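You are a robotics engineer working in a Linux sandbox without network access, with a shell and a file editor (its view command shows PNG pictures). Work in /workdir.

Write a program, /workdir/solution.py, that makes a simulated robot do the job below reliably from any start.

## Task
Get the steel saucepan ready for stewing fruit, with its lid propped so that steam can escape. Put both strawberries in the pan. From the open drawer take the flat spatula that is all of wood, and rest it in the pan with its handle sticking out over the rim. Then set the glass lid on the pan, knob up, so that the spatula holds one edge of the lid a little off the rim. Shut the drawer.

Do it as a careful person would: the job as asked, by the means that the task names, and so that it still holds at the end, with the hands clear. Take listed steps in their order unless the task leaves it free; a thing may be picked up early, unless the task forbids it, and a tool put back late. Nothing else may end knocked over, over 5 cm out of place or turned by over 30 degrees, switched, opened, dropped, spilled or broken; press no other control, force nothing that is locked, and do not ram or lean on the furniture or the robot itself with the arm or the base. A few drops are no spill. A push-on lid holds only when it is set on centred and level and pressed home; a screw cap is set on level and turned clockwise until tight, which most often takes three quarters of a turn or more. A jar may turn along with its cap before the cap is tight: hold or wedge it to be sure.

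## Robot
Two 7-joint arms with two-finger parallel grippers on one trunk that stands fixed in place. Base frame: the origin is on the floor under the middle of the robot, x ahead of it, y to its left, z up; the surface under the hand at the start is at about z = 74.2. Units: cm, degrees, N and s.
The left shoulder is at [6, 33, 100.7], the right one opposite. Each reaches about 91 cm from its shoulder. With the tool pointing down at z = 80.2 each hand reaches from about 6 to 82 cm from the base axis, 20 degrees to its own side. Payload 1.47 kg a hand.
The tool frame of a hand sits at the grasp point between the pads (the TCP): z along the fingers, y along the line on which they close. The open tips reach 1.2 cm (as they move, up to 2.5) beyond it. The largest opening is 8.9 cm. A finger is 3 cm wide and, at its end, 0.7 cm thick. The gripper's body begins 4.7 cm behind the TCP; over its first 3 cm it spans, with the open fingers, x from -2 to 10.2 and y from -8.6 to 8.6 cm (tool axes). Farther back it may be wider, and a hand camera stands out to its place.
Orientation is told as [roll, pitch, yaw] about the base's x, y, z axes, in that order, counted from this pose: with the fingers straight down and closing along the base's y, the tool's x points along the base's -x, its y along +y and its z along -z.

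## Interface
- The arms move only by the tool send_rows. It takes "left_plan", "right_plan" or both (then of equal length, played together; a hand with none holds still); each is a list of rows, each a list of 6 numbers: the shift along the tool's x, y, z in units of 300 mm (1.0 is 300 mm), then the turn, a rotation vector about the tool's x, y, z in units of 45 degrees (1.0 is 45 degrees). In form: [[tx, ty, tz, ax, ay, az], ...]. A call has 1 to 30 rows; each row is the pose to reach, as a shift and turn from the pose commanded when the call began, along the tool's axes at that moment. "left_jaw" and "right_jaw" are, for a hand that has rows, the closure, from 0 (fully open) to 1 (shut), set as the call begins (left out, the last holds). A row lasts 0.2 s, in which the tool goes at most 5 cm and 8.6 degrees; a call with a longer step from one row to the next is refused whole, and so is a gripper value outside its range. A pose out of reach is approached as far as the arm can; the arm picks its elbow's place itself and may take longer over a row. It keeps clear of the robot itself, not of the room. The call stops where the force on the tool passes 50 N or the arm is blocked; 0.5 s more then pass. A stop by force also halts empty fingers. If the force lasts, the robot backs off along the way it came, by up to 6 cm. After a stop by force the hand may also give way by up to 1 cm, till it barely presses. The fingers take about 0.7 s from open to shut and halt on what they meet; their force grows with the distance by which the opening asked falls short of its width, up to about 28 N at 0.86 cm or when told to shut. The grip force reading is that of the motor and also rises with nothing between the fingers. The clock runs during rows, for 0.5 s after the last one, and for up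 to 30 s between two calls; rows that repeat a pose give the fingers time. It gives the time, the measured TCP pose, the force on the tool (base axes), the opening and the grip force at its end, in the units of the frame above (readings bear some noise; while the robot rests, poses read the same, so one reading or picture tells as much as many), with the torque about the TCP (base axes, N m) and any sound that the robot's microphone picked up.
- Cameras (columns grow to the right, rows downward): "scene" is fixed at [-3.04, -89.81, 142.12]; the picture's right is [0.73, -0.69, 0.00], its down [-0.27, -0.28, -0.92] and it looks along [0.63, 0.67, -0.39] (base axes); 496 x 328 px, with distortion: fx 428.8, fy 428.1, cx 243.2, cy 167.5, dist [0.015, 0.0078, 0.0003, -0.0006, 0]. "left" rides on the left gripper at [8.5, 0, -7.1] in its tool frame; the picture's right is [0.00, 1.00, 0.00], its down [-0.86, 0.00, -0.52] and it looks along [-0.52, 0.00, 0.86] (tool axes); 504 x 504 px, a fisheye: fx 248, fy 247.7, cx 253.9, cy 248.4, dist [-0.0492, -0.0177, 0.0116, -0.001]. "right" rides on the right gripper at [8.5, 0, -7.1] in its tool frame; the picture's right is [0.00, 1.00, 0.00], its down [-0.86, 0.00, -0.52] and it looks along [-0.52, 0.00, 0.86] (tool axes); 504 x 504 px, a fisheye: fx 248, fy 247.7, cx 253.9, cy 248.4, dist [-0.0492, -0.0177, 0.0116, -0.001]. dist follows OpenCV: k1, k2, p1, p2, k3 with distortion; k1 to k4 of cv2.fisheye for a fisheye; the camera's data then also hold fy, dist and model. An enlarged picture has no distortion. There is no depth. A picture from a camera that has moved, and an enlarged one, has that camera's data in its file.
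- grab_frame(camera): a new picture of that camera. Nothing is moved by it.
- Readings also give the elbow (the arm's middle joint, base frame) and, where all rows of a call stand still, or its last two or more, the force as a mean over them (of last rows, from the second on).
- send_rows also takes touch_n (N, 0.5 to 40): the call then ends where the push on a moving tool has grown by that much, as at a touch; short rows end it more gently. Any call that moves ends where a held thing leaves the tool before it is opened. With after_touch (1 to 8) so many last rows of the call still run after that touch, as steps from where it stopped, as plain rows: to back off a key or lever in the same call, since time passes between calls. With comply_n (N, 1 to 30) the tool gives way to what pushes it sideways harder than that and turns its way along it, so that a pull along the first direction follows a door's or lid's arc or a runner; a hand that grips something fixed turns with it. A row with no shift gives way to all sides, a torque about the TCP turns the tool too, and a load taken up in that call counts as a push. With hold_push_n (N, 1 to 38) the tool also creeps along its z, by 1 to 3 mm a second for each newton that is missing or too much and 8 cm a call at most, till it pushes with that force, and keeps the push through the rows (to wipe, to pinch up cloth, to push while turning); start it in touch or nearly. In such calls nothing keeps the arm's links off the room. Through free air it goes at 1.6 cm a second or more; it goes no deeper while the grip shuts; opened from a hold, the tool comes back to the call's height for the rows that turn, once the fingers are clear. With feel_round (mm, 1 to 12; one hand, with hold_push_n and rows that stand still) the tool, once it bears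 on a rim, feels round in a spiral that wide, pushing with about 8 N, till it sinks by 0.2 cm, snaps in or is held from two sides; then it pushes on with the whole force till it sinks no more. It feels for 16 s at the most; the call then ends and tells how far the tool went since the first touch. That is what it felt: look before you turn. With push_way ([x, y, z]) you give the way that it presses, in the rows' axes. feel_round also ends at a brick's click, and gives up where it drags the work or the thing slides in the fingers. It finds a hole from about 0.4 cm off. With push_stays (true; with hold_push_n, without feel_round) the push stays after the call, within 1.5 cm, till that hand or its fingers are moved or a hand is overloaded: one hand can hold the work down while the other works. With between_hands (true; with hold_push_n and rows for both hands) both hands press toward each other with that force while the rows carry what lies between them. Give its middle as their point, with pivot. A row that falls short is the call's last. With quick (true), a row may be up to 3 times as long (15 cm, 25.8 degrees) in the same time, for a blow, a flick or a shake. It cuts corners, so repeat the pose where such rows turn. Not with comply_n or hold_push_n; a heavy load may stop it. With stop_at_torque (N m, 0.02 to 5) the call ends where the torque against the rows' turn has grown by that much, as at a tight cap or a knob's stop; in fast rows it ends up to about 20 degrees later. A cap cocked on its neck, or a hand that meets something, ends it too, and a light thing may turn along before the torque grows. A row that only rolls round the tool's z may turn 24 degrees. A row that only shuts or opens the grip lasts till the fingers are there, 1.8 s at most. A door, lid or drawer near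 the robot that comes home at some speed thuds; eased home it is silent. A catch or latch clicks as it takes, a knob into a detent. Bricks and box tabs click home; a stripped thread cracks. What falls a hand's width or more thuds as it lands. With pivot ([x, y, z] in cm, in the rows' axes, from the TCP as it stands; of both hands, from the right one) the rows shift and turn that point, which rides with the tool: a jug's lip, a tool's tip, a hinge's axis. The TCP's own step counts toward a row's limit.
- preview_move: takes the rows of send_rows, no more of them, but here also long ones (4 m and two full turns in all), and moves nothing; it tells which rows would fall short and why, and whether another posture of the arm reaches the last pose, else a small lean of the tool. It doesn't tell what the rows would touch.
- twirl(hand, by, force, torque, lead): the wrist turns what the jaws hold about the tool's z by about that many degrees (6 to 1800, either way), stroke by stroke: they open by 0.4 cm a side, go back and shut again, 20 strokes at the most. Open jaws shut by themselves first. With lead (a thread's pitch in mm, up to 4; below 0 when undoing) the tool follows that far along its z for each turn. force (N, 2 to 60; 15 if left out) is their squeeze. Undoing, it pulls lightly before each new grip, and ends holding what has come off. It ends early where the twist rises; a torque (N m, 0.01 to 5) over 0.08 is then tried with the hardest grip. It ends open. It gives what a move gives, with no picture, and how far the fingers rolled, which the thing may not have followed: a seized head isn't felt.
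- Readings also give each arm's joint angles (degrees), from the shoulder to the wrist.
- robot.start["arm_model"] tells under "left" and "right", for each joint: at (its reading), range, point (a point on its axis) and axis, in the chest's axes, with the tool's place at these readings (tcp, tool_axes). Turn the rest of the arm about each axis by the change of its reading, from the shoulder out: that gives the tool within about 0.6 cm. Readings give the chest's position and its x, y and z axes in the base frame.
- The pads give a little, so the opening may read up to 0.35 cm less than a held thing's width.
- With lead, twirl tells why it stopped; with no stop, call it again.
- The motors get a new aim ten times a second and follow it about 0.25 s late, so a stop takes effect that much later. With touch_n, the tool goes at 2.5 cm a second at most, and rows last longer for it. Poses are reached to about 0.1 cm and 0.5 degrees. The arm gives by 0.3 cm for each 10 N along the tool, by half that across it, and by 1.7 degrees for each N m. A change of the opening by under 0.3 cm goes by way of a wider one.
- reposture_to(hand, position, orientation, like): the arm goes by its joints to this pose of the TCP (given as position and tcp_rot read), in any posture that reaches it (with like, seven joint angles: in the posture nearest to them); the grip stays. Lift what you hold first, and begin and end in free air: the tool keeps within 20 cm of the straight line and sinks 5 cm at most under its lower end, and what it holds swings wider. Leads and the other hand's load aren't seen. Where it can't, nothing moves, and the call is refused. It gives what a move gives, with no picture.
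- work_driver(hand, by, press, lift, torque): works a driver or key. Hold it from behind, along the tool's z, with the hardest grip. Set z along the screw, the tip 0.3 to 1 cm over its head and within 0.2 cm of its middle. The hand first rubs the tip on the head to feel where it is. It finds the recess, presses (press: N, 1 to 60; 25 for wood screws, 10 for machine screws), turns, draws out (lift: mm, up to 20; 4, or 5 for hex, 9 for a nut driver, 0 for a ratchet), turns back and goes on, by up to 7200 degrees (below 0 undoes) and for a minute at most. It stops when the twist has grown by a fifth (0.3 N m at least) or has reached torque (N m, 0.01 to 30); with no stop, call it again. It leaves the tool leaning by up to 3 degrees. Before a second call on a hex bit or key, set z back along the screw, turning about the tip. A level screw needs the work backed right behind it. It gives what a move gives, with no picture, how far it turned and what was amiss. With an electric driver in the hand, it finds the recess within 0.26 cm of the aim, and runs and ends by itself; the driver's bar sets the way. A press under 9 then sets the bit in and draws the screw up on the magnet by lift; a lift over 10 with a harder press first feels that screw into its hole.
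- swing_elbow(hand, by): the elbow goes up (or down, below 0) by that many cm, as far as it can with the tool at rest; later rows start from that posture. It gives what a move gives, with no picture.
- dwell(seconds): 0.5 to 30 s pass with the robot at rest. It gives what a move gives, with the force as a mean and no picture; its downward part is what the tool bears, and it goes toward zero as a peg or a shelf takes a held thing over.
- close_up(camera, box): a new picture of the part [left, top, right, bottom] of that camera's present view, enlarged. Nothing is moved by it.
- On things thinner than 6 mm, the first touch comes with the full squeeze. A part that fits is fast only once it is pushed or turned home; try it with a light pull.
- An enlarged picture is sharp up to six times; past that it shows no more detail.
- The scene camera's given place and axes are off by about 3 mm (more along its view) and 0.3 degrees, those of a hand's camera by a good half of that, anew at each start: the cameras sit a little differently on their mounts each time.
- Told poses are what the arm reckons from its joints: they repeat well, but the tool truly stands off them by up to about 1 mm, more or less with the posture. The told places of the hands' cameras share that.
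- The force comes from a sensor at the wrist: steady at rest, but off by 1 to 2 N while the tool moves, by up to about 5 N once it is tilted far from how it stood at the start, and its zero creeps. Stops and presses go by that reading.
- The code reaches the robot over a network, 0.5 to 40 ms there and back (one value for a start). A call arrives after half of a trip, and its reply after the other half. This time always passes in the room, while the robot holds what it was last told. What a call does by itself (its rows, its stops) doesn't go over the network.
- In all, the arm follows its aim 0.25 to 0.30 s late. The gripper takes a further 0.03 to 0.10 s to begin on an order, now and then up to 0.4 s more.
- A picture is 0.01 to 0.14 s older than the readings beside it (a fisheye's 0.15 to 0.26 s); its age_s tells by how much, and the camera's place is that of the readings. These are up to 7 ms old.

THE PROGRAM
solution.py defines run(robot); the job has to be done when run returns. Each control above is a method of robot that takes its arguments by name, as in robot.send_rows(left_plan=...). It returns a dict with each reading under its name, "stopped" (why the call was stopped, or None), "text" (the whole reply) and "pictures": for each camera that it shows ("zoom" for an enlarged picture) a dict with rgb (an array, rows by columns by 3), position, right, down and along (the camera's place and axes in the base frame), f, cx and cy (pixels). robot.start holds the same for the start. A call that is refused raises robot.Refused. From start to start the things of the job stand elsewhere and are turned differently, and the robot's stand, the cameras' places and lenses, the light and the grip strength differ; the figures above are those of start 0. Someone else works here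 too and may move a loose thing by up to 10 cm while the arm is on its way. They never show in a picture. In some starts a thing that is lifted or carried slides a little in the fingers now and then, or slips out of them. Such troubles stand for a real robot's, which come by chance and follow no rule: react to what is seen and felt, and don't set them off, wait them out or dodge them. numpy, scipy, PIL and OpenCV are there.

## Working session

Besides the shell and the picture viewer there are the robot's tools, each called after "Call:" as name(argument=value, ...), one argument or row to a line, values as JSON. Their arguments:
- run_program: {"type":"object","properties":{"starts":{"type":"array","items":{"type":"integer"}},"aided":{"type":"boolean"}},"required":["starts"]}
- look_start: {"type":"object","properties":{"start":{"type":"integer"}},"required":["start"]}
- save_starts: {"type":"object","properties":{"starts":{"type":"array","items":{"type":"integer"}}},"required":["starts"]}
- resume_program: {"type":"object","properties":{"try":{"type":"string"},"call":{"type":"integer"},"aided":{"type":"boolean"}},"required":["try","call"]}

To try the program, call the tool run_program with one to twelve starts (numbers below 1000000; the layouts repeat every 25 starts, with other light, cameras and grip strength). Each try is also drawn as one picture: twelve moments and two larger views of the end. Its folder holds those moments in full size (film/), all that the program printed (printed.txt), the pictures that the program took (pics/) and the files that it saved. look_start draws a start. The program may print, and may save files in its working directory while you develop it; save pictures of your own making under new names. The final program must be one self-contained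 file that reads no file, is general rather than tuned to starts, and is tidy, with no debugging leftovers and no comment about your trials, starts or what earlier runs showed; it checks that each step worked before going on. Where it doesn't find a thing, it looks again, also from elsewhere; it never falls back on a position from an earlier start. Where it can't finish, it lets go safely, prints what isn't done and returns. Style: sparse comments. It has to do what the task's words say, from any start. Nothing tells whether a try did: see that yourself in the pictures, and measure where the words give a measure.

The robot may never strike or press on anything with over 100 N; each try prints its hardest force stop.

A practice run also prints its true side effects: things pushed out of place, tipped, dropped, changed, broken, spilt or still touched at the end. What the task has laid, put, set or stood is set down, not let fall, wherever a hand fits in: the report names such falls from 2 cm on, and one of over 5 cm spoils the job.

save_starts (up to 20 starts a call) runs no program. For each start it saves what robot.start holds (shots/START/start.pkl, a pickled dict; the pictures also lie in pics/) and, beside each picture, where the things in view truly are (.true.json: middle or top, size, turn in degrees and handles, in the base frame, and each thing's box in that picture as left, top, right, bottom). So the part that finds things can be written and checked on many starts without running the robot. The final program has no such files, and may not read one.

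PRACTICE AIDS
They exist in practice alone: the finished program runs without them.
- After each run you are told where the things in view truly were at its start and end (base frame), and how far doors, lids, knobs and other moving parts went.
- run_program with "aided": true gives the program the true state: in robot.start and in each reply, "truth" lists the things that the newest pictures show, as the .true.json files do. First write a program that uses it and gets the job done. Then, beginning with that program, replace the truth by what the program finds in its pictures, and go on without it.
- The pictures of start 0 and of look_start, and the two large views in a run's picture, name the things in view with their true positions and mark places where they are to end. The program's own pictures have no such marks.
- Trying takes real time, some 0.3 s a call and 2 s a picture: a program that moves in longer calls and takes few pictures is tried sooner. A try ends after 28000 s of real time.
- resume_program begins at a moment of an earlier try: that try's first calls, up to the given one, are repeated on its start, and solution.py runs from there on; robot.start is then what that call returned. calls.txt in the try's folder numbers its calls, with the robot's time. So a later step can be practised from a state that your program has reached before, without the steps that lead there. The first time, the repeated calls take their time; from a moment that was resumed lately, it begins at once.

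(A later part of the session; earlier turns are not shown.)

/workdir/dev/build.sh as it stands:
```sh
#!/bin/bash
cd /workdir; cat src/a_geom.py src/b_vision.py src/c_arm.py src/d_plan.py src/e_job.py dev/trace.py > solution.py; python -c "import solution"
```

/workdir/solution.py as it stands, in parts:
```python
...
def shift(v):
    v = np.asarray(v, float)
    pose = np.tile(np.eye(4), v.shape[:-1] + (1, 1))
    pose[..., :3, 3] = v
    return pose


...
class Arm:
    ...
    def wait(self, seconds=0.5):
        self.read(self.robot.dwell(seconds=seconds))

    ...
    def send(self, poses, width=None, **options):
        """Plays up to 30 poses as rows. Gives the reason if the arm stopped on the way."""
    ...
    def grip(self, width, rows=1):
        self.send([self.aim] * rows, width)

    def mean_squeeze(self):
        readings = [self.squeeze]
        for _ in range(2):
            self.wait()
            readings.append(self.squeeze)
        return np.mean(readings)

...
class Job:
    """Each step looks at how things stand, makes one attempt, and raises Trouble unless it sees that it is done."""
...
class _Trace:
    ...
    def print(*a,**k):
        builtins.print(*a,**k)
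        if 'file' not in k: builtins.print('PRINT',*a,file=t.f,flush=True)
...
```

```bash
cd /workdir; grep -h 'pinch/grip.*stopped' runs/0[23]*/trace.txt | sed -E 's/\[[^]]*\]//g' | cut -c1-250; grep -c 'pinch/grip.*stopped' runs/0[23]*/trace.txt | grep -v ':0'; grep '^125 ' runs/026_start31/trace.txt | cut -c150-
```

```text
78 t105 put_berries_in/move_berry/take_berry/pinch/grip l   F  w 3.2 0.9 j  stopped in row 1 (left hand): the held thing left the tool; the commanded pose is now the measured one
76 t98 put_berries_in/move_berry/take_berry/pinch/grip l   F  w 3.26 0.6 j  stopped in row 1 (left hand): the held thing left the tool; the commanded pose is now the measured one
29 t46 put_berries_in/move_berry/take_berry/pinch/grip l   F  w 3.89 1.5 j  stopped in row 1 (left hand): the held thing left the tool; the commanded pose is now the measured one
71 t105 put_berries_in/move_berry/take_berry/pinch/grip l   F  w 3.76 0.0 j  stopped in row 1 (left hand): the held thing left the tool; the commanded pose is now the measured one
38 t57 put_berries_in/move_berry/take_berry/pinch/grip r   F  w 3.19 0.4 j  stopped in row 1 (right hand): the held thing left the tool; the commanded pose is now the measured one
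72 t104 put_berries_in/move_berry/take_berry/pinch/grip l   F  w 3.84 1.1 j  stopped in row 1 (left hand): the held thing left the tool; the commanded pose is now the measured one
129 t178 put_berries_in/move_berry/take_berry/pinch/grip l   F  w 3.4 0.4 j  stopped in row 1 (left hand): the held thing left the tool; the commanded pose is now the measured one
168 t230 put_berries_in/move_berry/take_berry/pinch/grip r   F  w 3.25 1.7 j  stopped in row 1 (right hand): the held thing left the tool; the commanded pose is now the measured one
41 t57 put_berries_in/move_berry/take_berry/pinch/grip l   F  w 3.48 0.0 j  stopped in row 1 (left hand): the held thing left the tool; the commanded pose is now the measured one
74 t106 put_berries_in/move_berry/take_berry/pinch/grip r   F  w 3.28 1.0 j  stopped in row 1 (right hand): the held thing left the tool; the commanded pose is now the measured one
37 t56 put_berries_in/move_berry/take_berry/pinch/grip r   F  w 3.17 0.7 j  stopped in row 1 (right hand): the held thing left the tool; the commanded pose is now the measured one
184 t259 put_berries_in/move_berry/take_berry/pinch/grip r   F  w 3.6 2.4 j  stopped in row 1 (right hand): the held thing left the tool; the commanded pose is now the measured one
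37 t53 put_berries_in/move_berry/take_berry/pinch/grip l   F  w 3.24 1.1 j  stopped in row 1 (left hand): the held thing left the tool; the commanded pose is now the measured one
114 t157 put_berries_in/move_berry/take_berry/pinch/grip l   F  w 3.52 0.1 j  stopped in row 1 (left hand): the held thing left the tool; the commanded pose is now the measured one
116 t160 put_berries_in/move_berry/take_berry/pinch/grip l   F  w 3.2 0.8 j  stopped in row 1 (left hand): the held thing left the tool; the commanded pose is now the measured one
78 t103 put_berries_in/move_berry/take_berry/pinch/grip l   F  w 3.24 0.7 j  stopped in row 1 (left hand): the held thing left the tool; the commanded pose is now the measured one
38 t57 put_berries_in/move_berry/take_berry/pinch/grip l   F  w 3.39 0.1 j  stopped in row 1 (left hand): the held thing left the tool; the commanded pose is now the measured one
77 t104 put_berries_in/move_berry/take_berry/pinch/grip l   F  w 3.2 0.1 j  stopped in row 1 (left hand): the held thing left the tool; the commanded pose is now the measured one
82 t113 put_berries_in/move_berry/take_berry/pinch/grip l   F  w 3.24 1.5 j  stopped in row 1 (left hand): the held thing left the tool; the commanded pose is now the measured one
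158 t222 put_berries_in/move_berry/take_berry/pinch/grip l   F  w 3.24 1.8 j  stopped in row 1 (left hand): the held thing left the tool; the commanded pose is now the measured one
39 t54 put_berries_in/move_berry/take_berry/pinch/grip l   F  w 3.19 1.5 j  stopped in row 1 (left hand): the held thing left the tool; the commanded pose is now the measured one
71 t102 put_berries_in/move_berry/take_berry/pinch/grip l   F  w 3.25 1.5 j  stopped in row 1 (left hand): the held thing left the tool; the commanded pose is now the measured one
72 t100 put_berries_in/move_berry/take_berry/pinch/grip l   F  w 3.81 0.4 j  stopped in row 1 (left hand): the held thing left the tool; the commanded pose is now the measured one
89 t119 put_berries_in/move_berry/take_berry/pinch/grip r   F  w 3.27 0.7 j  stopped in row 1 (right hand): the held thing left the tool; the commanded pose is now the measured one
141 t189 put_berries_in/move_berry/take_berry/pinch/grip l   F  w 3.19 0.1 j  stopped in row 1 (left hand): the held thing left the tool; the commanded pose is now the measured one
192 t255 put_berries_in/move_berry/take_berry/pinch/grip r   F  w 3.15 1.0 j  stopped in row 1 (right hand): the held thing left the tool; the commanded pose is now the measured one
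86 t117 put_berries_in/move_berry/take_berry/pinch/grip l   F  w 3.19 0.1 j  stopped in row 1 (left hand): the held thing left the tool; the commanded pose is now the measured one
91 t122 put_berries_in/move_berry/take_berry/pinch/grip l   F  w 3.07 0.3 j  stopped in row 1 (left hand): the held thing left the tool; the commanded pose is now the measured one
93 t125 put_berries_in/move_berry/take_berry/pinch/grip l   F  w 2.94 0.5 j  stopped in row 1 (left hand): the held thing left the tool; the commanded pose is now the measured one
135 t177 put_berries_in/move_berry/take_berry/pinch/grip l   F  w 3.53 0.0 j  stopped in row 1 (left hand): the held thing left the tool; the commanded pose is now the measured one
runs/021_start17/trace.txt:1
runs/022_start4/trace.txt:1
runs/022_start5/trace.txt:1
runs/022_start6/trace.txt:1
runs/022_start9/trace.txt:2
runs/023_start13/trace.txt:2
runs/023_start20/trace.txt:1
runs/023_start21/trace.txt:1
runs/023_start9/trace.txt:1
runs/024_start9/trace.txt:1
runs/025_start10/trace.txt:1
runs/025_start13/trace.txt:2
runs/025_start15/trace.txt:1
runs/025_start16/trace.txt:1
runs/025_start17/trace.txt:1
runs/025_start18/trace.txt:1
runs/025_start23/trace.txt:1
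runs/026_start27/trace.txt:1
runs/026_start29/trace.txt:1
runs/026_start37/trace.txt:1
runs/036_start38/trace.txt:3
runs/036_start39/trace.txt:3
runs/036_start46/trace.txt:1
, -2, 49, 24]
```

```bash
cd /workdir; dev/build.sh; cat >> solution.py <<'E'
def _run(robot):
    j=Job(robot); a=j.right
    def g(w):
        t=robot.reply['time_s']; a.grip(w); return '%.2f %.1fs w%s'%(w,robot.reply['time_s']-t,a.width)
    for step in (0.02,0.05,0.1,0.2,0.26,0.29,0.31,0.33,0.35,0.37,0.39,0.42,0.46,0.52,0.6):
        o=[]
        for k in range(2):
            g(4.3); 
            if k: g(3.42)
            o+=[g(3.3),g(3.3-step),'||']
        print(step,*o)
E
```

```text
(no output)
```

Call:
resume_program(
  try="036_start39",
  call=83,
)

```text
start 39: the program ran to its end; ended at 216 s after 105 calls; force stops 0; side effects: strawberry is still touched; picture: runs/038_start39/film.png
truly, at the start (base frame, cm): strawberry middle [78.3, 39.8, 92.6], turned -47.0 degrees; saucepan middle [72.5, -13.9, 95.9], turned -32.0 degrees; strawberry middle [76.3, 48.1, 92.3], turned -18.0 degrees; wooden spatula middle [50.6, -26.2, 74.8], turned -178.0 degrees; centre top drawer middle [50.7, -0.7, 76.5], slid to 30.0 (shut 0.0, open 46.0); saucepan lid middle [69.2, -52.7, 93.9], turned 3.0 degrees
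truly, at the end (base frame, cm): strawberry middle [78.4, 40.0, 92.6], turned -45.0 degrees; saucepan middle [72.5, -13.9, 95.9], turned -32.0 degrees; strawberry middle [66.6, -10.4, 92.8], turned -54.0 degrees; wooden spatula middle [50.6, -26.2, 74.8], turned -178.0 degrees; centre top drawer middle [50.7, -0.7, 76.5], slid to 30.0 (shut 0.0, open 46.0); saucepan lid middle [69.2, -52.7, 93.9], turned 3.0 degrees; kitchen scale tare button middle [93.4, 52.5, 92.9], slid to -0.0 (shut 0.0, open 0.2); cereal bowl middle [97.0, 26.3, 94.4], turned -90.0 degrees; kitchen scale middle [102.0, 58.0, 91.9], turned -90.0 degrees; turner middle [54.0, 30.0, 75.2], turned 0.0 degrees; blender speed dial middle [110.7, 32.0, 99.5], turned to 0.0 degrees (shut 0.0, open 120.0); whisk middle [54.0, 20.0, 76.9], turned 0.0 degrees; left top drawer middle [80.4, 78.2, 76.6], slid to 0.0 (shut 0.0, open 46.0); blender middle [120.0, 32.0, 98.5], turned -90.0 degrees
truly, parts that move: centre top drawer slides from 0 (shut) to 460 (open) mm: 300 at the start, 300 to 300 on the way, 300 at the end; kitchen scale tare button slides from 0 (shut) to 2 (open) mm: -0 at the start, -0 to -0 on the way, -0 at the end; blender speed dial turns from 0 (shut) to 120 (open) degrees: 0 at the start, 0 to 0 on the way, 0 at the end; left top drawer slides from 0 (shut) to 460 (open) mm: 0 at the start, 0 to 0 on the way, 0 at the end
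0.02 3.30 0.9s w3.29 3.28 0.8s w3.29 || 3.30 1.3s w3.29 3.28 0.7s w3.29 ||
0.05 3.30 0.9s w3.29 3.25 0.8s w3.29 || 3.30 1.3s w3.29 3.25 0.7s w3.29 ||
0.1 3.30 0.9s w3.29 3.20 0.7s w3.29 || 3.30 1.3s w3.29 3.20 0.7s w3.29 ||
0.2 3.30 1.1s w3.29 3.10 1.2s w3.04 || 3.30 1.3s w3.29 3.10 1.2s w3.13 ||
0.26 3.30 0.9s w3.32 3.04 1.3s w3.01 || 3.30 1.2s w3.32 3.04 1.3s w3.01 ||
0.29 3.30 0.9s w3.32 3.01 0.8s w3.01 || 3.30 1.2s w3.32 3.01 1.3s w3.01 ||
0.31 3.30 1.0s w3.32 2.99 0.7s w3.01 || 3.30 1.2s w3.32 2.99 1.3s w3.01 ||
0.33 3.30 1.0s w3.32 2.97 0.7s w3.01 || 3.30 1.2s w3.32 2.97 1.3s w3.01 ||
0.35 3.30 1.0s w3.32 2.95 0.7s w2.91 || 3.30 1.2s w3.32 2.95 0.8s w2.91 ||
0.37 3.30 1.0s w3.32 2.93 0.7s w2.91 || 3.30 1.2s w3.32 2.93 0.8s w2.91 ||
0.39 3.30 1.0s w3.32 2.91 0.7s w2.91 || 3.30 1.2s w3.29 2.91 0.8s w2.88 ||
0.42 3.30 1.0s w3.29 2.88 0.7s w2.88 || 3.30 1.2s w3.29 2.88 1.3s w2.88 ||
0.46 3.30 1.0s w3.29 2.84 0.9s w2.88 || 3.30 1.2s w3.29 2.84 1.0s w2.88 ||
0.52 3.30 1.0s w3.29 2.78 0.9s w2.79 || 3.30 0.7s w3.41 2.78 1.0s w2.76 ||
0.6 3.30 0.9s w3.29 2.70 1.0s w2.67 || 3.30 0.7s w3.35 2.70 0.9s w2.67 ||
```

```bash
cd /workdir; dev/build.sh; cat >> solution.py <<'E'
def _run(robot):
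    j=Job(robot); a=j.left
    def g(w):
        t=robot.reply['time_s']; s=a.send([a.aim],w); return '%.2f %.1fs w%s f%s%s |'%(w,robot.reply['time_s']-t,a.width,a.squeeze,' STOP' if s else '')
    for first in (4.15,4.1,4.05,4.0,3.9,3.8,4.15,4.1,4.05,4.0,3.9,3.8,4.15):
        g(4.8); w=first; o=[]
        for _ in range(5):
            o.append(g(w)); w-=0.4
            if a.squeeze>2.2: break
        print(*o[-2:], 'contact %.2f'%(a.width+a.mean_squeeze()/42))
    g(4.8)
    a=j.right
    rng=np.random.default_rng(1)
    for step in (0.34,0.36,0.38,0.40):
        o=[]
        for k in range(4):
            w=4.3+rng.uniform(0,0.4); g(5.5); g(w)
            for _ in range(5): w-=step; o.append(g(w).split()[1])
        print(step,*o)
E
```

```text
(no output)
```

Call:
resume_program(
  try="036_start39",
  call=83,
)

```text
start 39: the program ran to its end; ended at 327 s after 208 calls; force stops 0; side effects: strawberry broken; picture: runs/039_start39/film.png
truly, at the start (base frame, cm): strawberry middle [78.3, 39.8, 92.6], turned -47.0 degrees; saucepan middle [72.5, -13.9, 95.9], turned -32.0 degrees; strawberry middle [76.3, 48.1, 92.3], turned -18.0 degrees; wooden spatula middle [50.6, -26.2, 74.8], turned -178.0 degrees; centre top drawer middle [50.7, -0.7, 76.5], slid to 30.0 (shut 0.0, open 46.0); saucepan lid middle [69.2, -52.7, 93.9], turned 3.0 degrees
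truly, at the end (base frame, cm): strawberry middle [78.3, 40.0, 92.6], turned -43.0 degrees; saucepan middle [72.5, -13.9, 95.9], turned -32.0 degrees; strawberry middle [66.6, -10.4, 92.8], turned -54.0 degrees; wooden spatula middle [50.6, -26.2, 74.8], turned -178.0 degrees; centre top drawer middle [50.7, -0.7, 76.5], slid to 30.0 (shut 0.0, open 46.0); saucepan lid middle [69.2, -52.7, 93.9], turned 3.0 degrees; kitchen scale tare button middle [93.4, 52.5, 92.9], slid to -0.0 (shut 0.0, open 0.2); cereal bowl middle [97.0, 26.3, 94.4], turned -90.0 degrees; kitchen scale middle [102.0, 58.0, 91.9], turned -90.0 degrees; turner middle [54.0, 30.0, 75.2], turned 0.0 degrees; blender speed dial middle [110.7, 32.0, 99.5], turned to 0.0 degrees (shut 0.0, open 120.0); whisk middle [54.0, 20.0, 76.9], turned 0.0 degrees; left top drawer middle [80.4, 78.2, 76.6], slid to 0.0 (shut 0.0, open 46.0); blender middle [120.0, 32.0, 98.5], turned -90.0 degrees
truly, parts that move: centre top drawer slides from 0 (shut) to 460 (open) mm: 300 at the start, 300 to 300 on the way, 300 at the end; kitchen scale tare button slides from 0 (shut) to 2 (open) mm: -0 at the start, -0 to -0 on the way, -0 at the end; blender speed dial turns from 0 (shut) to 120 (open) degrees: 0 at the start, 0 to 0 on the way, 0 at the end; left top drawer slides from 0 (shut) to 460 (open) mm: 0 at the start, 0 to 0 on the way, 0 at the end
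2.95 1.6s w2.88 f0.1 | 2.55 1.7s w2.88 f10.8 | contact 3.14
3.30 1.2s w3.29 f0.0 | 2.90 1.3s w3.01 f2.3 | contact 3.06
3.25 0.7s w3.29 f0.1 | 2.85 1.7s w2.94 f4.0 | contact 3.03
3.20 1.3s w3.19 f0.2 | 2.80 1.2s w3.01 f2.9 | contact 3.08
3.10 1.0s w3.13 f0.0 | 2.70 1.4s w2.91 f6.8 | contact 3.08
3.00 1.0s w3.07 f0.7 | 2.60 1.4s w2.88 f9.1 | contact 3.09
3.35 0.9s w3.41 f0.1 | 2.95 0.8s w2.91 f16.5 | contact 3.05
2.90 1.3s w2.94 f1.2 | 2.50 1.4s w2.79 f9.2 | contact 3.01
2.85 1.3s w2.91 f2.2 | 2.45 1.4s w2.79 f11.3 | contact 3.06
3.20 1.2s w3.19 f0.0 | 2.80 0.8s w2.91 f2.6 | contact 2.97
3.10 1.2s w3.07 f0.1 | 2.70 1.3s w2.88 f3.8 | contact 2.98
3.00 0.9s w3.04 f0.1 | 2.60 1.7s w2.85 f7.4 | contact 3.03
2.95 0.8s w3.01 f0.6 | 2.55 1.4s w2.85 f7.1 | contact 3.02
0.34 1.3s 0.7s 0.8s 0.7s 1.2s 0.8s 0.7s 1.3s 0.7s 1.3s 1.3s 1.2s 0.8s 1.2s 0.8s 0.7s 1.3s 0.7s 1.2s 1.3s
0.36 0.7s 1.3s 0.7s 0.8s 0.7s 0.7s 1.3s 0.7s 1.2s 0.8s 0.9s 0.8s 1.2s 1.3s 0.7s 1.2s 1.3s 1.2s 1.3s 1.2s
0.38 0.8s 0.7s 1.2s 1.3s 1.2s 0.8s 0.9s 1.0s 0.7s 1.3s 1.3s 0.9s 1.0s 0.7s 1.3s 1.3s 0.9s 1.3s 1.2s 0.8s
0.4 0.9s 1.0s 0.9s 0.9s 1.0s 0.7s 1.3s 0.7s 1.3s 0.7s 0.7s 1.0s 0.9s 0.9s 1.0s 0.7s 1.2s 1.3s 1.2s 0.8s
```

```bash
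cd /workdir; dev/build.sh; cat >> solution.py <<'E'
def _run(robot):
    j=Job(robot); a=j.left
    def g(w):
        t=robot.reply['time_s']; s=a.send([a.aim],w); o='%.2f %.1fs w%s f%s'%(w,robot.reply['time_s']-t,a.width,a.squeeze)
        return o+(' STOP |' if s else ' |')
    rng=np.random.default_rng(1)
    for k in range(12):
        g(4.2); w=3.5+rng.uniform(0,0.12); o=[]
        for _ in range(8):
            r=g(w); w-=0.12 if k<6 else 0.07
            if a.squeeze>0.2 or o or 'STOP' in r: o.append(r)
            if a.squeeze>2.2 or len(o)>2+(k>=6): break
        print(*o, 'then %.1f'%a.mean_squeeze(),'contact %.2f'%(a.width+a.squeeze/42))
    g(4.8)
E
```

```text
(no output)
```

Call:
resume_program(
  try="036_start39",
  call=83,
)

```text
start 39: the program ran to its end; ended at 251 s after 129 calls; force stops 0; side effects: strawberry broken; picture: runs/040_start39/film.png
truly, at the start (base frame, cm): strawberry middle [78.3, 39.8, 92.6], turned -47.0 degrees; saucepan middle [72.5, -13.9, 95.9], turned -32.0 degrees; strawberry middle [76.3, 48.1, 92.3], turned -18.0 degrees; wooden spatula middle [50.6, -26.2, 74.8], turned -178.0 degrees; centre top drawer middle [50.7, -0.7, 76.5], slid to 30.0 (shut 0.0, open 46.0); saucepan lid middle [69.2, -52.7, 93.9], turned 3.0 degrees
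truly, at the end (base frame, cm): strawberry middle [78.3, 39.9, 92.6], turned -45.0 degrees; saucepan middle [72.5, -13.9, 95.9], turned -32.0 degrees; strawberry middle [66.6, -10.4, 92.8], turned -54.0 degrees; wooden spatula middle [50.6, -26.2, 74.8], turned -178.0 degrees; centre top drawer middle [50.7, -0.7, 76.5], slid to 30.0 (shut 0.0, open 46.0); saucepan lid middle [69.2, -52.7, 93.9], turned 3.0 degrees; kitchen scale tare button middle [93.4, 52.5, 92.9], slid to -0.0 (shut 0.0, open 0.2); cereal bowl middle [97.0, 26.3, 94.4], turned -90.0 degrees; kitchen scale middle [102.0, 58.0, 91.9], turned -90.0 degrees; turner middle [54.0, 30.0, 75.2], turned 0.0 degrees; blender speed dial middle [110.7, 32.0, 99.5], turned to 0.0 degrees (shut 0.0, open 120.0); whisk middle [54.0, 20.0, 76.9], turned 0.0 degrees; left top drawer middle [80.4, 78.2, 76.6], slid to 0.0 (shut 0.0, open 46.0); blender middle [120.0, 32.0, 98.5], turned -90.0 degrees
truly, parts that move: centre top drawer slides from 0 (shut) to 460 (open) mm: 300 at the start, 300 to 300 on the way, 300 at the end; kitchen scale tare button slides from 0 (shut) to 2 (open) mm: -0 at the start, -0 to -0 on the way, -0 at the end; blender speed dial turns from 0 (shut) to 120 (open) degrees: 0 at the start, 0 to 0 on the way, 0 at the end; left top drawer slides from 0 (shut) to 460 (open) mm: 0 at the start, 0 to 0 on the way, 0 at the end
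3.08 1.3s w3.19 f2.1 | 2.96 0.9s w3.13 f5.5 | then 5.5 contact 3.26
3.13 2.4s w3.16 f0.5 STOP | 3.01 1.3s w3.13 f1.9 | 2.89 0.9s w3.04 f5.3 | then 5.0 contact 3.16
3.16 1.3s w3.16 f1.6 | 3.04 1.4s w3.13 f1.1 | 2.92 1.5s w4.09 f0.0 | then 0.8 contact 3.04
2.89 1.3s w2.73 f19.3 | then 6.5 contact 2.91
2.82 2.4s w2.88 f2.3 STOP | then 1.9 contact 2.92
2.83 1.2s w2.88 f1.6 | 2.71 3.2s w2.79 f0.6 STOP | then 0.6 contact 2.81
then 0.1 contact 3.16
then 0.0 contact 3.07
then 0.1 contact 3.13
then 0.1 contact 3.07
then 0.2 contact 3.13
then 0.1 contact 3.07
```

```bash
cd /workdir; dev/build.sh; cat >> solution.py <<'E'
def _run(robot):
    import time
    j=Job(robot); a=j.right
    sign=[1]
    def g(w,d=0.0,**k):
        sign[0]*=-1
        t=robot.reply['time_s']; s=a.send([shift(d*sign[0]*X)@a.aim],w,**k); o='%.2f %.2fs w%s f%s'%(w,robot.reply['time_s']-t,a.width,a.squeeze)
        if d:
            for _ in range(3):
                time.sleep(0.15); r=robot.grab_frame(camera='scene'); o+=' %s'%r.get('right_gripper_width')
            a.wait(); o+=' .. %s'%a.width
        return o+(' STOP |' if s else ' |')
    for step in (0.12,0.2,0.36):
        g(5); w=3.9; g(w)
        for _ in range(5):
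            w-=step; print(g(w,0.3))
E
```

```text
(no output)
```

Call:
resume_program(
  try="036_start39",
  call=83,
)

```text
start 39: the program ran to its end; ended at 161 s after 81 calls; force stops 0; side effects: strawberry is still touched; picture: runs/041_start39/film.png
truly, at the start (base frame, cm): strawberry middle [78.3, 39.8, 92.6], turned -47.0 degrees; saucepan middle [72.5, -13.9, 95.9], turned -32.0 degrees; strawberry middle [76.3, 48.1, 92.3], turned -18.0 degrees; wooden spatula middle [50.6, -26.2, 74.8], turned -178.0 degrees; centre top drawer middle [50.7, -0.7, 76.5], slid to 30.0 (shut 0.0, open 46.0); saucepan lid middle [69.2, -52.7, 93.9], turned 3.0 degrees
truly, at the end (base frame, cm): strawberry middle [78.3, 40.0, 92.6], turned -44.0 degrees; saucepan middle [72.5, -13.9, 95.9], turned -32.0 degrees; strawberry middle [66.6, -10.4, 92.8], turned -54.0 degrees; wooden spatula middle [50.6, -26.2, 74.8], turned -178.0 degrees; centre top drawer middle [50.7, -0.7, 76.5], slid to 30.0 (shut 0.0, open 46.0); saucepan lid middle [69.2, -52.7, 93.9], turned 3.0 degrees; kitchen scale tare button middle [93.4, 52.5, 92.9], slid to -0.0 (shut 0.0, open 0.2); cereal bowl middle [97.0, 26.3, 94.4], turned -90.0 degrees; kitchen scale middle [102.0, 58.0, 91.9], turned -90.0 degrees; turner middle [54.0, 30.0, 75.2], turned 0.0 degrees; blender speed dial middle [110.7, 32.0, 99.5], turned to 0.0 degrees (shut 0.0, open 120.0); whisk middle [54.0, 20.0, 76.9], turned 0.0 degrees; left top drawer middle [80.4, 78.2, 76.6], slid to 0.0 (shut 0.0, open 46.0); blender middle [120.0, 32.0, 98.5], turned -90.0 degrees
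truly, parts that move: centre top drawer slides from 0 (shut) to 460 (open) mm: 300 at the start, 300 to 300 on the way, 300 at the end; kitchen scale tare button slides from 0 (shut) to 2 (open) mm: -0 at the start, -0 to -0 on the way, -0 at the end; blender speed dial turns from 0 (shut) to 120 (open) degrees: 0 at the start, 0 to 0 on the way, 0 at the end; left top drawer slides from 0 (shut) to 460 (open) mm: 0 at the start, 0 to 0 on the way, 0 at the end
3.78 0.80s w3.88 f0.1 None None None .. 3.88 |
3.66 1.20s w3.69 f0.1 None None None .. 3.69 |
3.54 1.20s w3.56 f0.1 None None None .. 3.56 |
3.42 1.20s w3.44 f0.1 None None None .. 3.44 |
3.30 1.30s w3.29 f0.1 None None None .. 3.29 |
3.70 1.30s w3.69 f0.1 None None None .. 3.69 |
3.50 1.30s w3.47 f0.1 None None None .. 3.47 |
3.30 1.20s w3.29 f0.1 None None None .. 3.29 |
3.10 1.20s w3.07 f0.1 None None None .. 3.07 |
2.90 1.30s w2.88 f0.1 None None None .. 2.88 |
3.54 1.30s w3.56 f0.0 None None None .. 3.56 |
3.18 1.30s w3.16 f0.0 None None None .. 3.16 |
2.82 0.70s w2.88 f0.1 None None None .. 2.88 |
2.46 0.80s w2.48 f0.1 None None None .. 2.48 |
2.10 1.20s w2.08 f0.1 None None None .. 2.08 |
```

```bash
cd /workdir; ls; cat dev/build.sh; wc -l src/*.py; cat src/c_arm.py
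```

```text
dev
pics
runs
shots
solution.py
src
start0
v
#!/bin/bash
cd /workdir; cat src/a_geom.py src/b_vision.py src/c_arm.py src/d_plan.py src/e_job.py dev/trace.py > solution.py; python -c "import solution"
  296 src/a_geom.py
  410 src/b_vision.py
  282 src/c_arm.py
  228 src/d_plan.py
  471 src/e_job.py
 1687 total
# ---------------------------------------------------------------- arms

class Load:
    """What a hand carries: its points in the tool frame, its width and the way back to where it lay."""

    def __init__(self, points, width, way_back):
        self.points, self.width, self.way_back = points, width, way_back


class Arm:
    def __init__(self, robot, name, room):
        self.robot, self.name, self.room = robot, name, room
        self.side = 1 if name == "left" else -1
        self.shoulder = np.add(robot.start["chest position"], robot.start["arm_model"][name]["point"][0])
        self.partner = self.load = self.load_left_at = None
        self.read(robot.start)
        self.aim = self.pose

    def read(self, reply):
        name = self.name
        roll, pitch, yaw = reply[name + "_tcp_rot"]
        self.pose = shift(reply[name + "_position"]) @ turn(Z, yaw) @ turn(Y, pitch) @ turn(X, roll) @ turn(Y, 180)
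        self.width, self.squeeze = reply[name + "_gripper_width"], reply[name + "_grip_force"]
        self.joints = reply[name + "_joint angles"]

    def wait(self, seconds=0.5):
        self.read(self.robot.dwell(seconds=seconds))

    def bearing(self, point):
        return azimuth_of(point - self.shoulder)

    def posture(self, poses):
        """Wrist, elbow, and the turn of the last joint, with the elbow up."""
        along = poses[..., :3, 2]
        flange = place_of(poses) - HAND_LENGTH * along
        outward = unit((place_of(poses) - self.shoulder) * (1, 1, 0))
        out = unit(outward - dot(outward, along)[..., None] * along)
        wrist = flange - WRIST_OFFSET * out
        span, line = norm(wrist - self.shoulder), unit(wrist - self.shoulder)
        up = unit(Z - line[..., 2:] * line)
        angle = np.arccos(np.clip((FOREARM ** 2 + span ** 2 - UPPER_ARM ** 2) / (2 * FOREARM * span), -1, 1))
        elbow = wrist - FOREARM * (np.cos(angle)[..., None] * line - np.sin(angle)[..., None] * up)
        twist = np.degrees(np.arccos(np.clip(dot(out, poses[..., :3, 0]), -1, 1)))
        return wrist, elbow, twist

    def slack(self, poses):
        """How far within the arm's range the poses are; below zero they are outside it."""
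        wrist, _, twist = self.posture(poses)
        stretch = UPPER_ARM + FOREARM - 0.7 - norm(wrist - self.shoulder)
        fold = norm((wrist - self.shoulder) * (1, 1, 0)) - 17 + np.clip(wrist[..., 2] - self.shoulder[2] - 10, 0, 8)
        return np.minimum(np.minimum(stretch, fold), (135 - twist) / 5)

    def rods(self):
        """Ends and radius of the rods that stand for the hand and the forearm."""
        wrist, elbow, _ = self.posture(self.pose)
        knuckles, flange = apply(self.pose, vec((3, 0), 0, (-5, -HAND_LENGTH)))
        return (knuckles, flange, 8.5), (wrist, elbow, 7.5)

    def clearance(self, poses, points):
        """Least gap of the given tool points and of the arm's links to the room and to the other arm."""
        wrist, elbow, _ = self.posture(poses)
        neck = apply(poses, vec(0, 0, (-19, -HAND_LENGTH)))
        links = np.stack([wrist + part * (elbow - wrist) for part in (0, 0.2, 0.4, 0.6, 0.8)], axis=-2)
        centres = np.concatenate([apply(poses, points), neck, links], axis=-2)
        gaps = np.min([self.room.gap(centres)] + [rod_gap(centres, *rod) for rod in self.partner.rods()], axis=0)
        return (gaps - np.repeat((0, 5.5, 7.5), (len(points), 2, 5))).min(axis=-1)

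    def cheapest(self, ways, cost, points, margin):
        """Index of the cheapest of the ways (each a few poses) that is in reach and clear, or None."""
        slack = self.slack(ways).min(axis=1)
        order = np.argsort(cost + 2 * np.clip(2.5 - slack, 0, None))
        order = order[slack[order] > 0]
        for first in range(0, len(order), 60):
            batch = order[first:first + 60]
            for stage in range(ways.shape[1]):
                if len(batch):
                    batch = batch[self.clearance(ways[batch, stage], points) > margin]
            if len(batch):
                return batch[0]
        return None

    def rows(self, poses):
        steps = (difference(self.aim, pose) for pose in poses)
        return [np.concatenate([move / 30, twist / 45]).tolist() for move, twist in steps]

    def send(self, poses, width=None, **options):
        """Plays up to 30 poses as rows. Gives the reason if the arm stopped on the way."""
        if width is not None:
            options[self.name + "_jaw"] = float(np.clip(1 - width / OPENING, 0, 1))
        reply = self.robot.send_rows(**{self.name + "_plan": self.rows(poses)}, **options)
        self.read(reply)
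        if reply["stopped"] and "touch_n" not in options:
            self.wait()
        self.aim = poses[-1] if not reply["stopped"] and self.is_at(poses[-1], 0.4, 2.0) else self.pose
        return reply["stopped"] and reply["text"]

    def follow(self, way, width=None, **options):
        """True at the end of the way, False if the hand met something before."""
        for _ in range(len(way) // 30 + 4):
            stop = self.send(way[:30], width, **options)
            if self.load and not self.holds_load():
                self.unload()
                raise Trouble(f"the {self.name} hand lost what it held")
            if stop and "left the tool" not in stop:
                return False
            done = 1 + np.argmin(norm(apply(way - self.aim, 20 * np.eye(3))).sum(axis=1)) if stop else 30
            if not self.is_at(way[:done][-1], 1.0, 4.0) and not stop:
                raise Trouble(f"the {self.name} arm did not reach its goal")
            if done >= len(way) and not stop:
                return True
            way = interpolate([self.aim, *way[min(done, len(way) - 1):]], 4.9, 8.4)
        return False

    def is_at(self, pose, distance=0.35, angle=1.5):
        return alike(self.pose, pose, distance, angle)

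    def move(self, *poses, speed=20.0, width=None):
        if not self.follow(interpolate([self.aim, *poses], speed / 5, min(8.0, 3 + speed / 4)), width):
            raise Trouble(f"the {self.name} arm was stopped on its way")

    def feel(self, *poses, force, speed=2.4):
        """Creeps through the poses. True if something was touched."""
        return not self.follow(interpolate([self.aim, *poses], speed / 5, 2.0), touch_n=force)

    def back_off(self, distance, slant):
        self.move(backed_off(self.aim, [distance], slant)[0], speed=8)

    def withdraw(self):
        """Draws the hand back from what it is close to, on the freest way that is within reach."""
        here, distances = shift(place_of(self.aim)), np.array([1.0, 3.0, 6.0])
        across = heading(self.bearing(place_of(self.aim)) - 90)
        ways = np.array([shift(place_of(backed_off(self.aim, distances, slant))) @ turn(across, leaning * distances)
                         @ inverse(here) @ self.aim for leaning in (0, 1.5, 3) for slant in (0, 0.5, 1)])
        merit = np.minimum(self.clearance(ways, self.points()), 2) + 5 * np.minimum(self.slack(ways) - 0.5, 0)
        self.move(ways[np.argmax(merit.sum(axis=1) - 0.05 * np.arange(len(ways))), -1], speed=8)

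    def grip(self, width, rows=1):
        self.send([self.aim] * rows, width)

    def mean_squeeze(self):
        readings = [self.squeeze]
        for _ in range(2):
            self.wait()
            readings.append(self.squeeze)
        return np.mean(readings)

    def pinch(self, widest, narrowest):
        """Grips soft fruit, which a blow would dent: small steps up to the first touch, then one steady squeeze."""
        asked = widest
        while asked > narrowest:
            before = self.width
            self.grip(asked)
            if self.width > before + 0.02:
                self.wait(1.2)
            squeeze = self.mean_squeeze() if self.squeeze > 0.15 else 0
            if squeeze > 2.2:
                return True
            asked = min(self.width - (0.39 if squeeze > 0.3 else 0.12), asked - 0.03)
        return False

    def holds_load(self):
        return (self.squeeze > 2 or self.mean_squeeze() > 0.4) and self.width > 0.6 * self.load.width

    def unload(self):
        if self.load:
            self.load_left_at = apply(self.pose, self.load.points).mean(axis=0)
        self.load = None

    def let_go(self, width):
        self.unload()
        self.grip(width, 3)

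    def can_follow(self, poses):
        reply = self.robot.preview_move(**{self.name + "_plan": self.rows(poses)})
        return "fall short" not in reply["text"]

    def points(self, width=None):
        hand = hand_points(max(self.width, width or 0))
        return np.vstack([hand, self.load.points]) if self.load else hand

    def routes(self, goal):
        """Ways to the goal, the most direct first."""
        def over(pose, rise, distance=0.0, swing=180.0):
            height = max(self.aim[2, 3], goal[2, 3]) + rise
            return shift((height - pose[2, 3]) * Z + distance * heading(self.bearing(place_of(pose)) + swing)) @ pose

        yield [goal]
        for rise, first, last in sorted(zip(*grid((0, 3, 6, 10, 15, 22), (0, 5, 12), (0, 5, 12))), key=sum):
            yield [over(self.aim, rise, first), over(goal, rise, last), goal]
        for distance, swing, rise in zip(*grid((4, 8, 12), (180, 135, -135, 90, -90), (0, 4))):
            high = over(self.aim, rise, distance, swing)
            yield [shift((self.aim[2, 3] - high[2, 3]) * Z) @ high, high, over(goal, rise), goal]

    def pose_at(self, joints):
        model = self.robot.start["arm_model"][self.name]
        pose, tool = shift(self.robot.start["chest position"]), shift(model["tcp"])
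        tool[:3, :3] = np.transpose(model["tool_axes"])
        for point, axis, angle in zip(model["point"], model["axis"], np.subtract(joints, model["at"])):
            pose = pose @ shift(point) @ turn(np.array(axis), angle) @ inverse(shift(point))
        return pose @ tool

    def reposture(self, pose, joints):
        angles = Rotation.from_matrix((pose @ turn(Y, 180))[:3, :3]).as_euler("xyz", degrees=True)
        self.read(self.robot.reposture_to(hand=self.name, position=place_of(pose).tolist(),
                                          orientation=angles.tolist(), like=list(map(float, joints))))
        self.aim = pose if self.is_at(pose) else self.pose

    def square_forearm(self):
        """A wrist that passes through the straight with the forearm rolled aside leaves it rolled right over."""
        swing, lift, roll, elbow, forearm, wrist, twist = self.joints
        if abs(wrist) < 22 and 15 < abs(forearm) < 90:
            with suppress(self.robot.Refused):
                self.reposture(self.aim, (swing + roll, lift, 0, elbow, 0, wrist, twist + forearm))

    def unwind(self):
        """Brings back a forearm that is rolled over, which takes room."""
        if abs(self.joints[4]) < 90 or self.joints[5] > 0:
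            return
        self.send(interpolate([self.aim, shift(max(0, COUNTER_TOP + 22 - self.aim[2, 3]) * Z) @ self.aim], 2, 5))
        easy = (wrap(self.joints[0] + self.joints[2]), -30, 0, 110, 0, 45, 0)
        for joints in np.linspace(self.joints, easy, 6)[1:]:
            if self.clearance(self.pose_at(joints)[None], self.points())[0] < 4:
                raise Trouble(f"no room to unwind the {self.name} arm")
            self.reposture(self.pose_at(joints), joints)

    def travel(self, goal, width=None):
        """Goes to the goal round whatever stands in the way."""
        if width is None and self.is_at(goal, 0.25):
            return
        self.unwind()
        points = self.points(width)
        ends = np.array([self.aim, goal])
        end_gaps, end_slack = self.clearance(ends, points), min(0, self.slack(ends).min())
        for margin in (2.5, 1.2):
            for route in self.routes(goal):
                way = interpolate([self.aim, *route], 1.5, 5.0)
                if self.slack(way).min() < end_slack - 0.3:
                    continue
                from_ends = norm(place_of(way)[:, None] - place_of(ends))
                least = np.minimum(margin, (end_gaps - 0.4 + 0.15 * from_ends).min(axis=1))
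                if (self.clearance(way, points) > least).all() and self.can_follow(route):
                    self.move(*route, speed=14.0 if self.load else 22.0, width=width)
                    self.square_forearm()
                    return
        raise Trouble(f"no free way for the {self.name} arm")

    def face_forward(self):
        """Rolls the wrist to the middle of its range, which brings the camera to the far side."""
        axis = self.robot.start["arm_model"][self.name]["axis"][6]
        angle = -self.joints[6] * np.sign(axis[2])
        here = shift(place_of(self.aim))
        steps = [here @ turn(Z, part * angle) @ inverse(here) @ self.aim for part in (0, 0.5, 1)]
        self.move(*steps[1:], width=0.5)

    def parking_pose(self):
        return tool_pose(vec(40, 46 * self.side, COUNTER_TOP + 27), 20 * self.side, 10)

    def park(self):
        if not self.is_at(self.parking_pose(), 2.0, 5.0):
            self.travel(self.parking_pose())

    def look(self):
        """Pictures lag behind the readings, so the arm has to be at rest for a moment first."""
        self.wait()
        picture = self.robot.grab_frame(camera=self.name)["pictures"][self.name]
        return View(picture, [apply(self.pose, part) for part in hand_parts(self.width)[:7]])

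    def aim_camera(self, point, azimuth, distance, height):
        """Aims it at the point from about that far toward the azimuth and that much higher."""
        turned, farther, swing, lean, roll = grid((0, -15, 15), (0, 4, 8, -4, 14, -10, 22), np.arange(-60, 61, 15),
                                                  np.arange(0, 61, 7.5), (0, -15, 15, -30, 30))
        camera = point + (distance + farther)[:, None] * heading(azimuth + turned) + height * Z
        poses = tool_pose(camera, self.bearing(camera) + swing, lean, roll) @ shift(-CAMERA_PLACE)
        aside = norm(poses[:, :3, :3] @ CLEAREST_SIGHT - unit(point - camera))
        cost = 12 * aside + abs(turned) / 10 + abs(farther) / 3 + (swing / 45) ** 2 + (roll / 25) ** 2
        self.travel(poses[needed(self.cheapest(poses[:, None], cost, self.points(), 3), "no place to look from")])

    def look_down_on(self, point, swing=0.0):
        self.aim_camera(vec(point[0], point[1], COUNTER_TOP + 4), self.bearing(point) + 180 + swing, 9, 29)
        return self.look()
```

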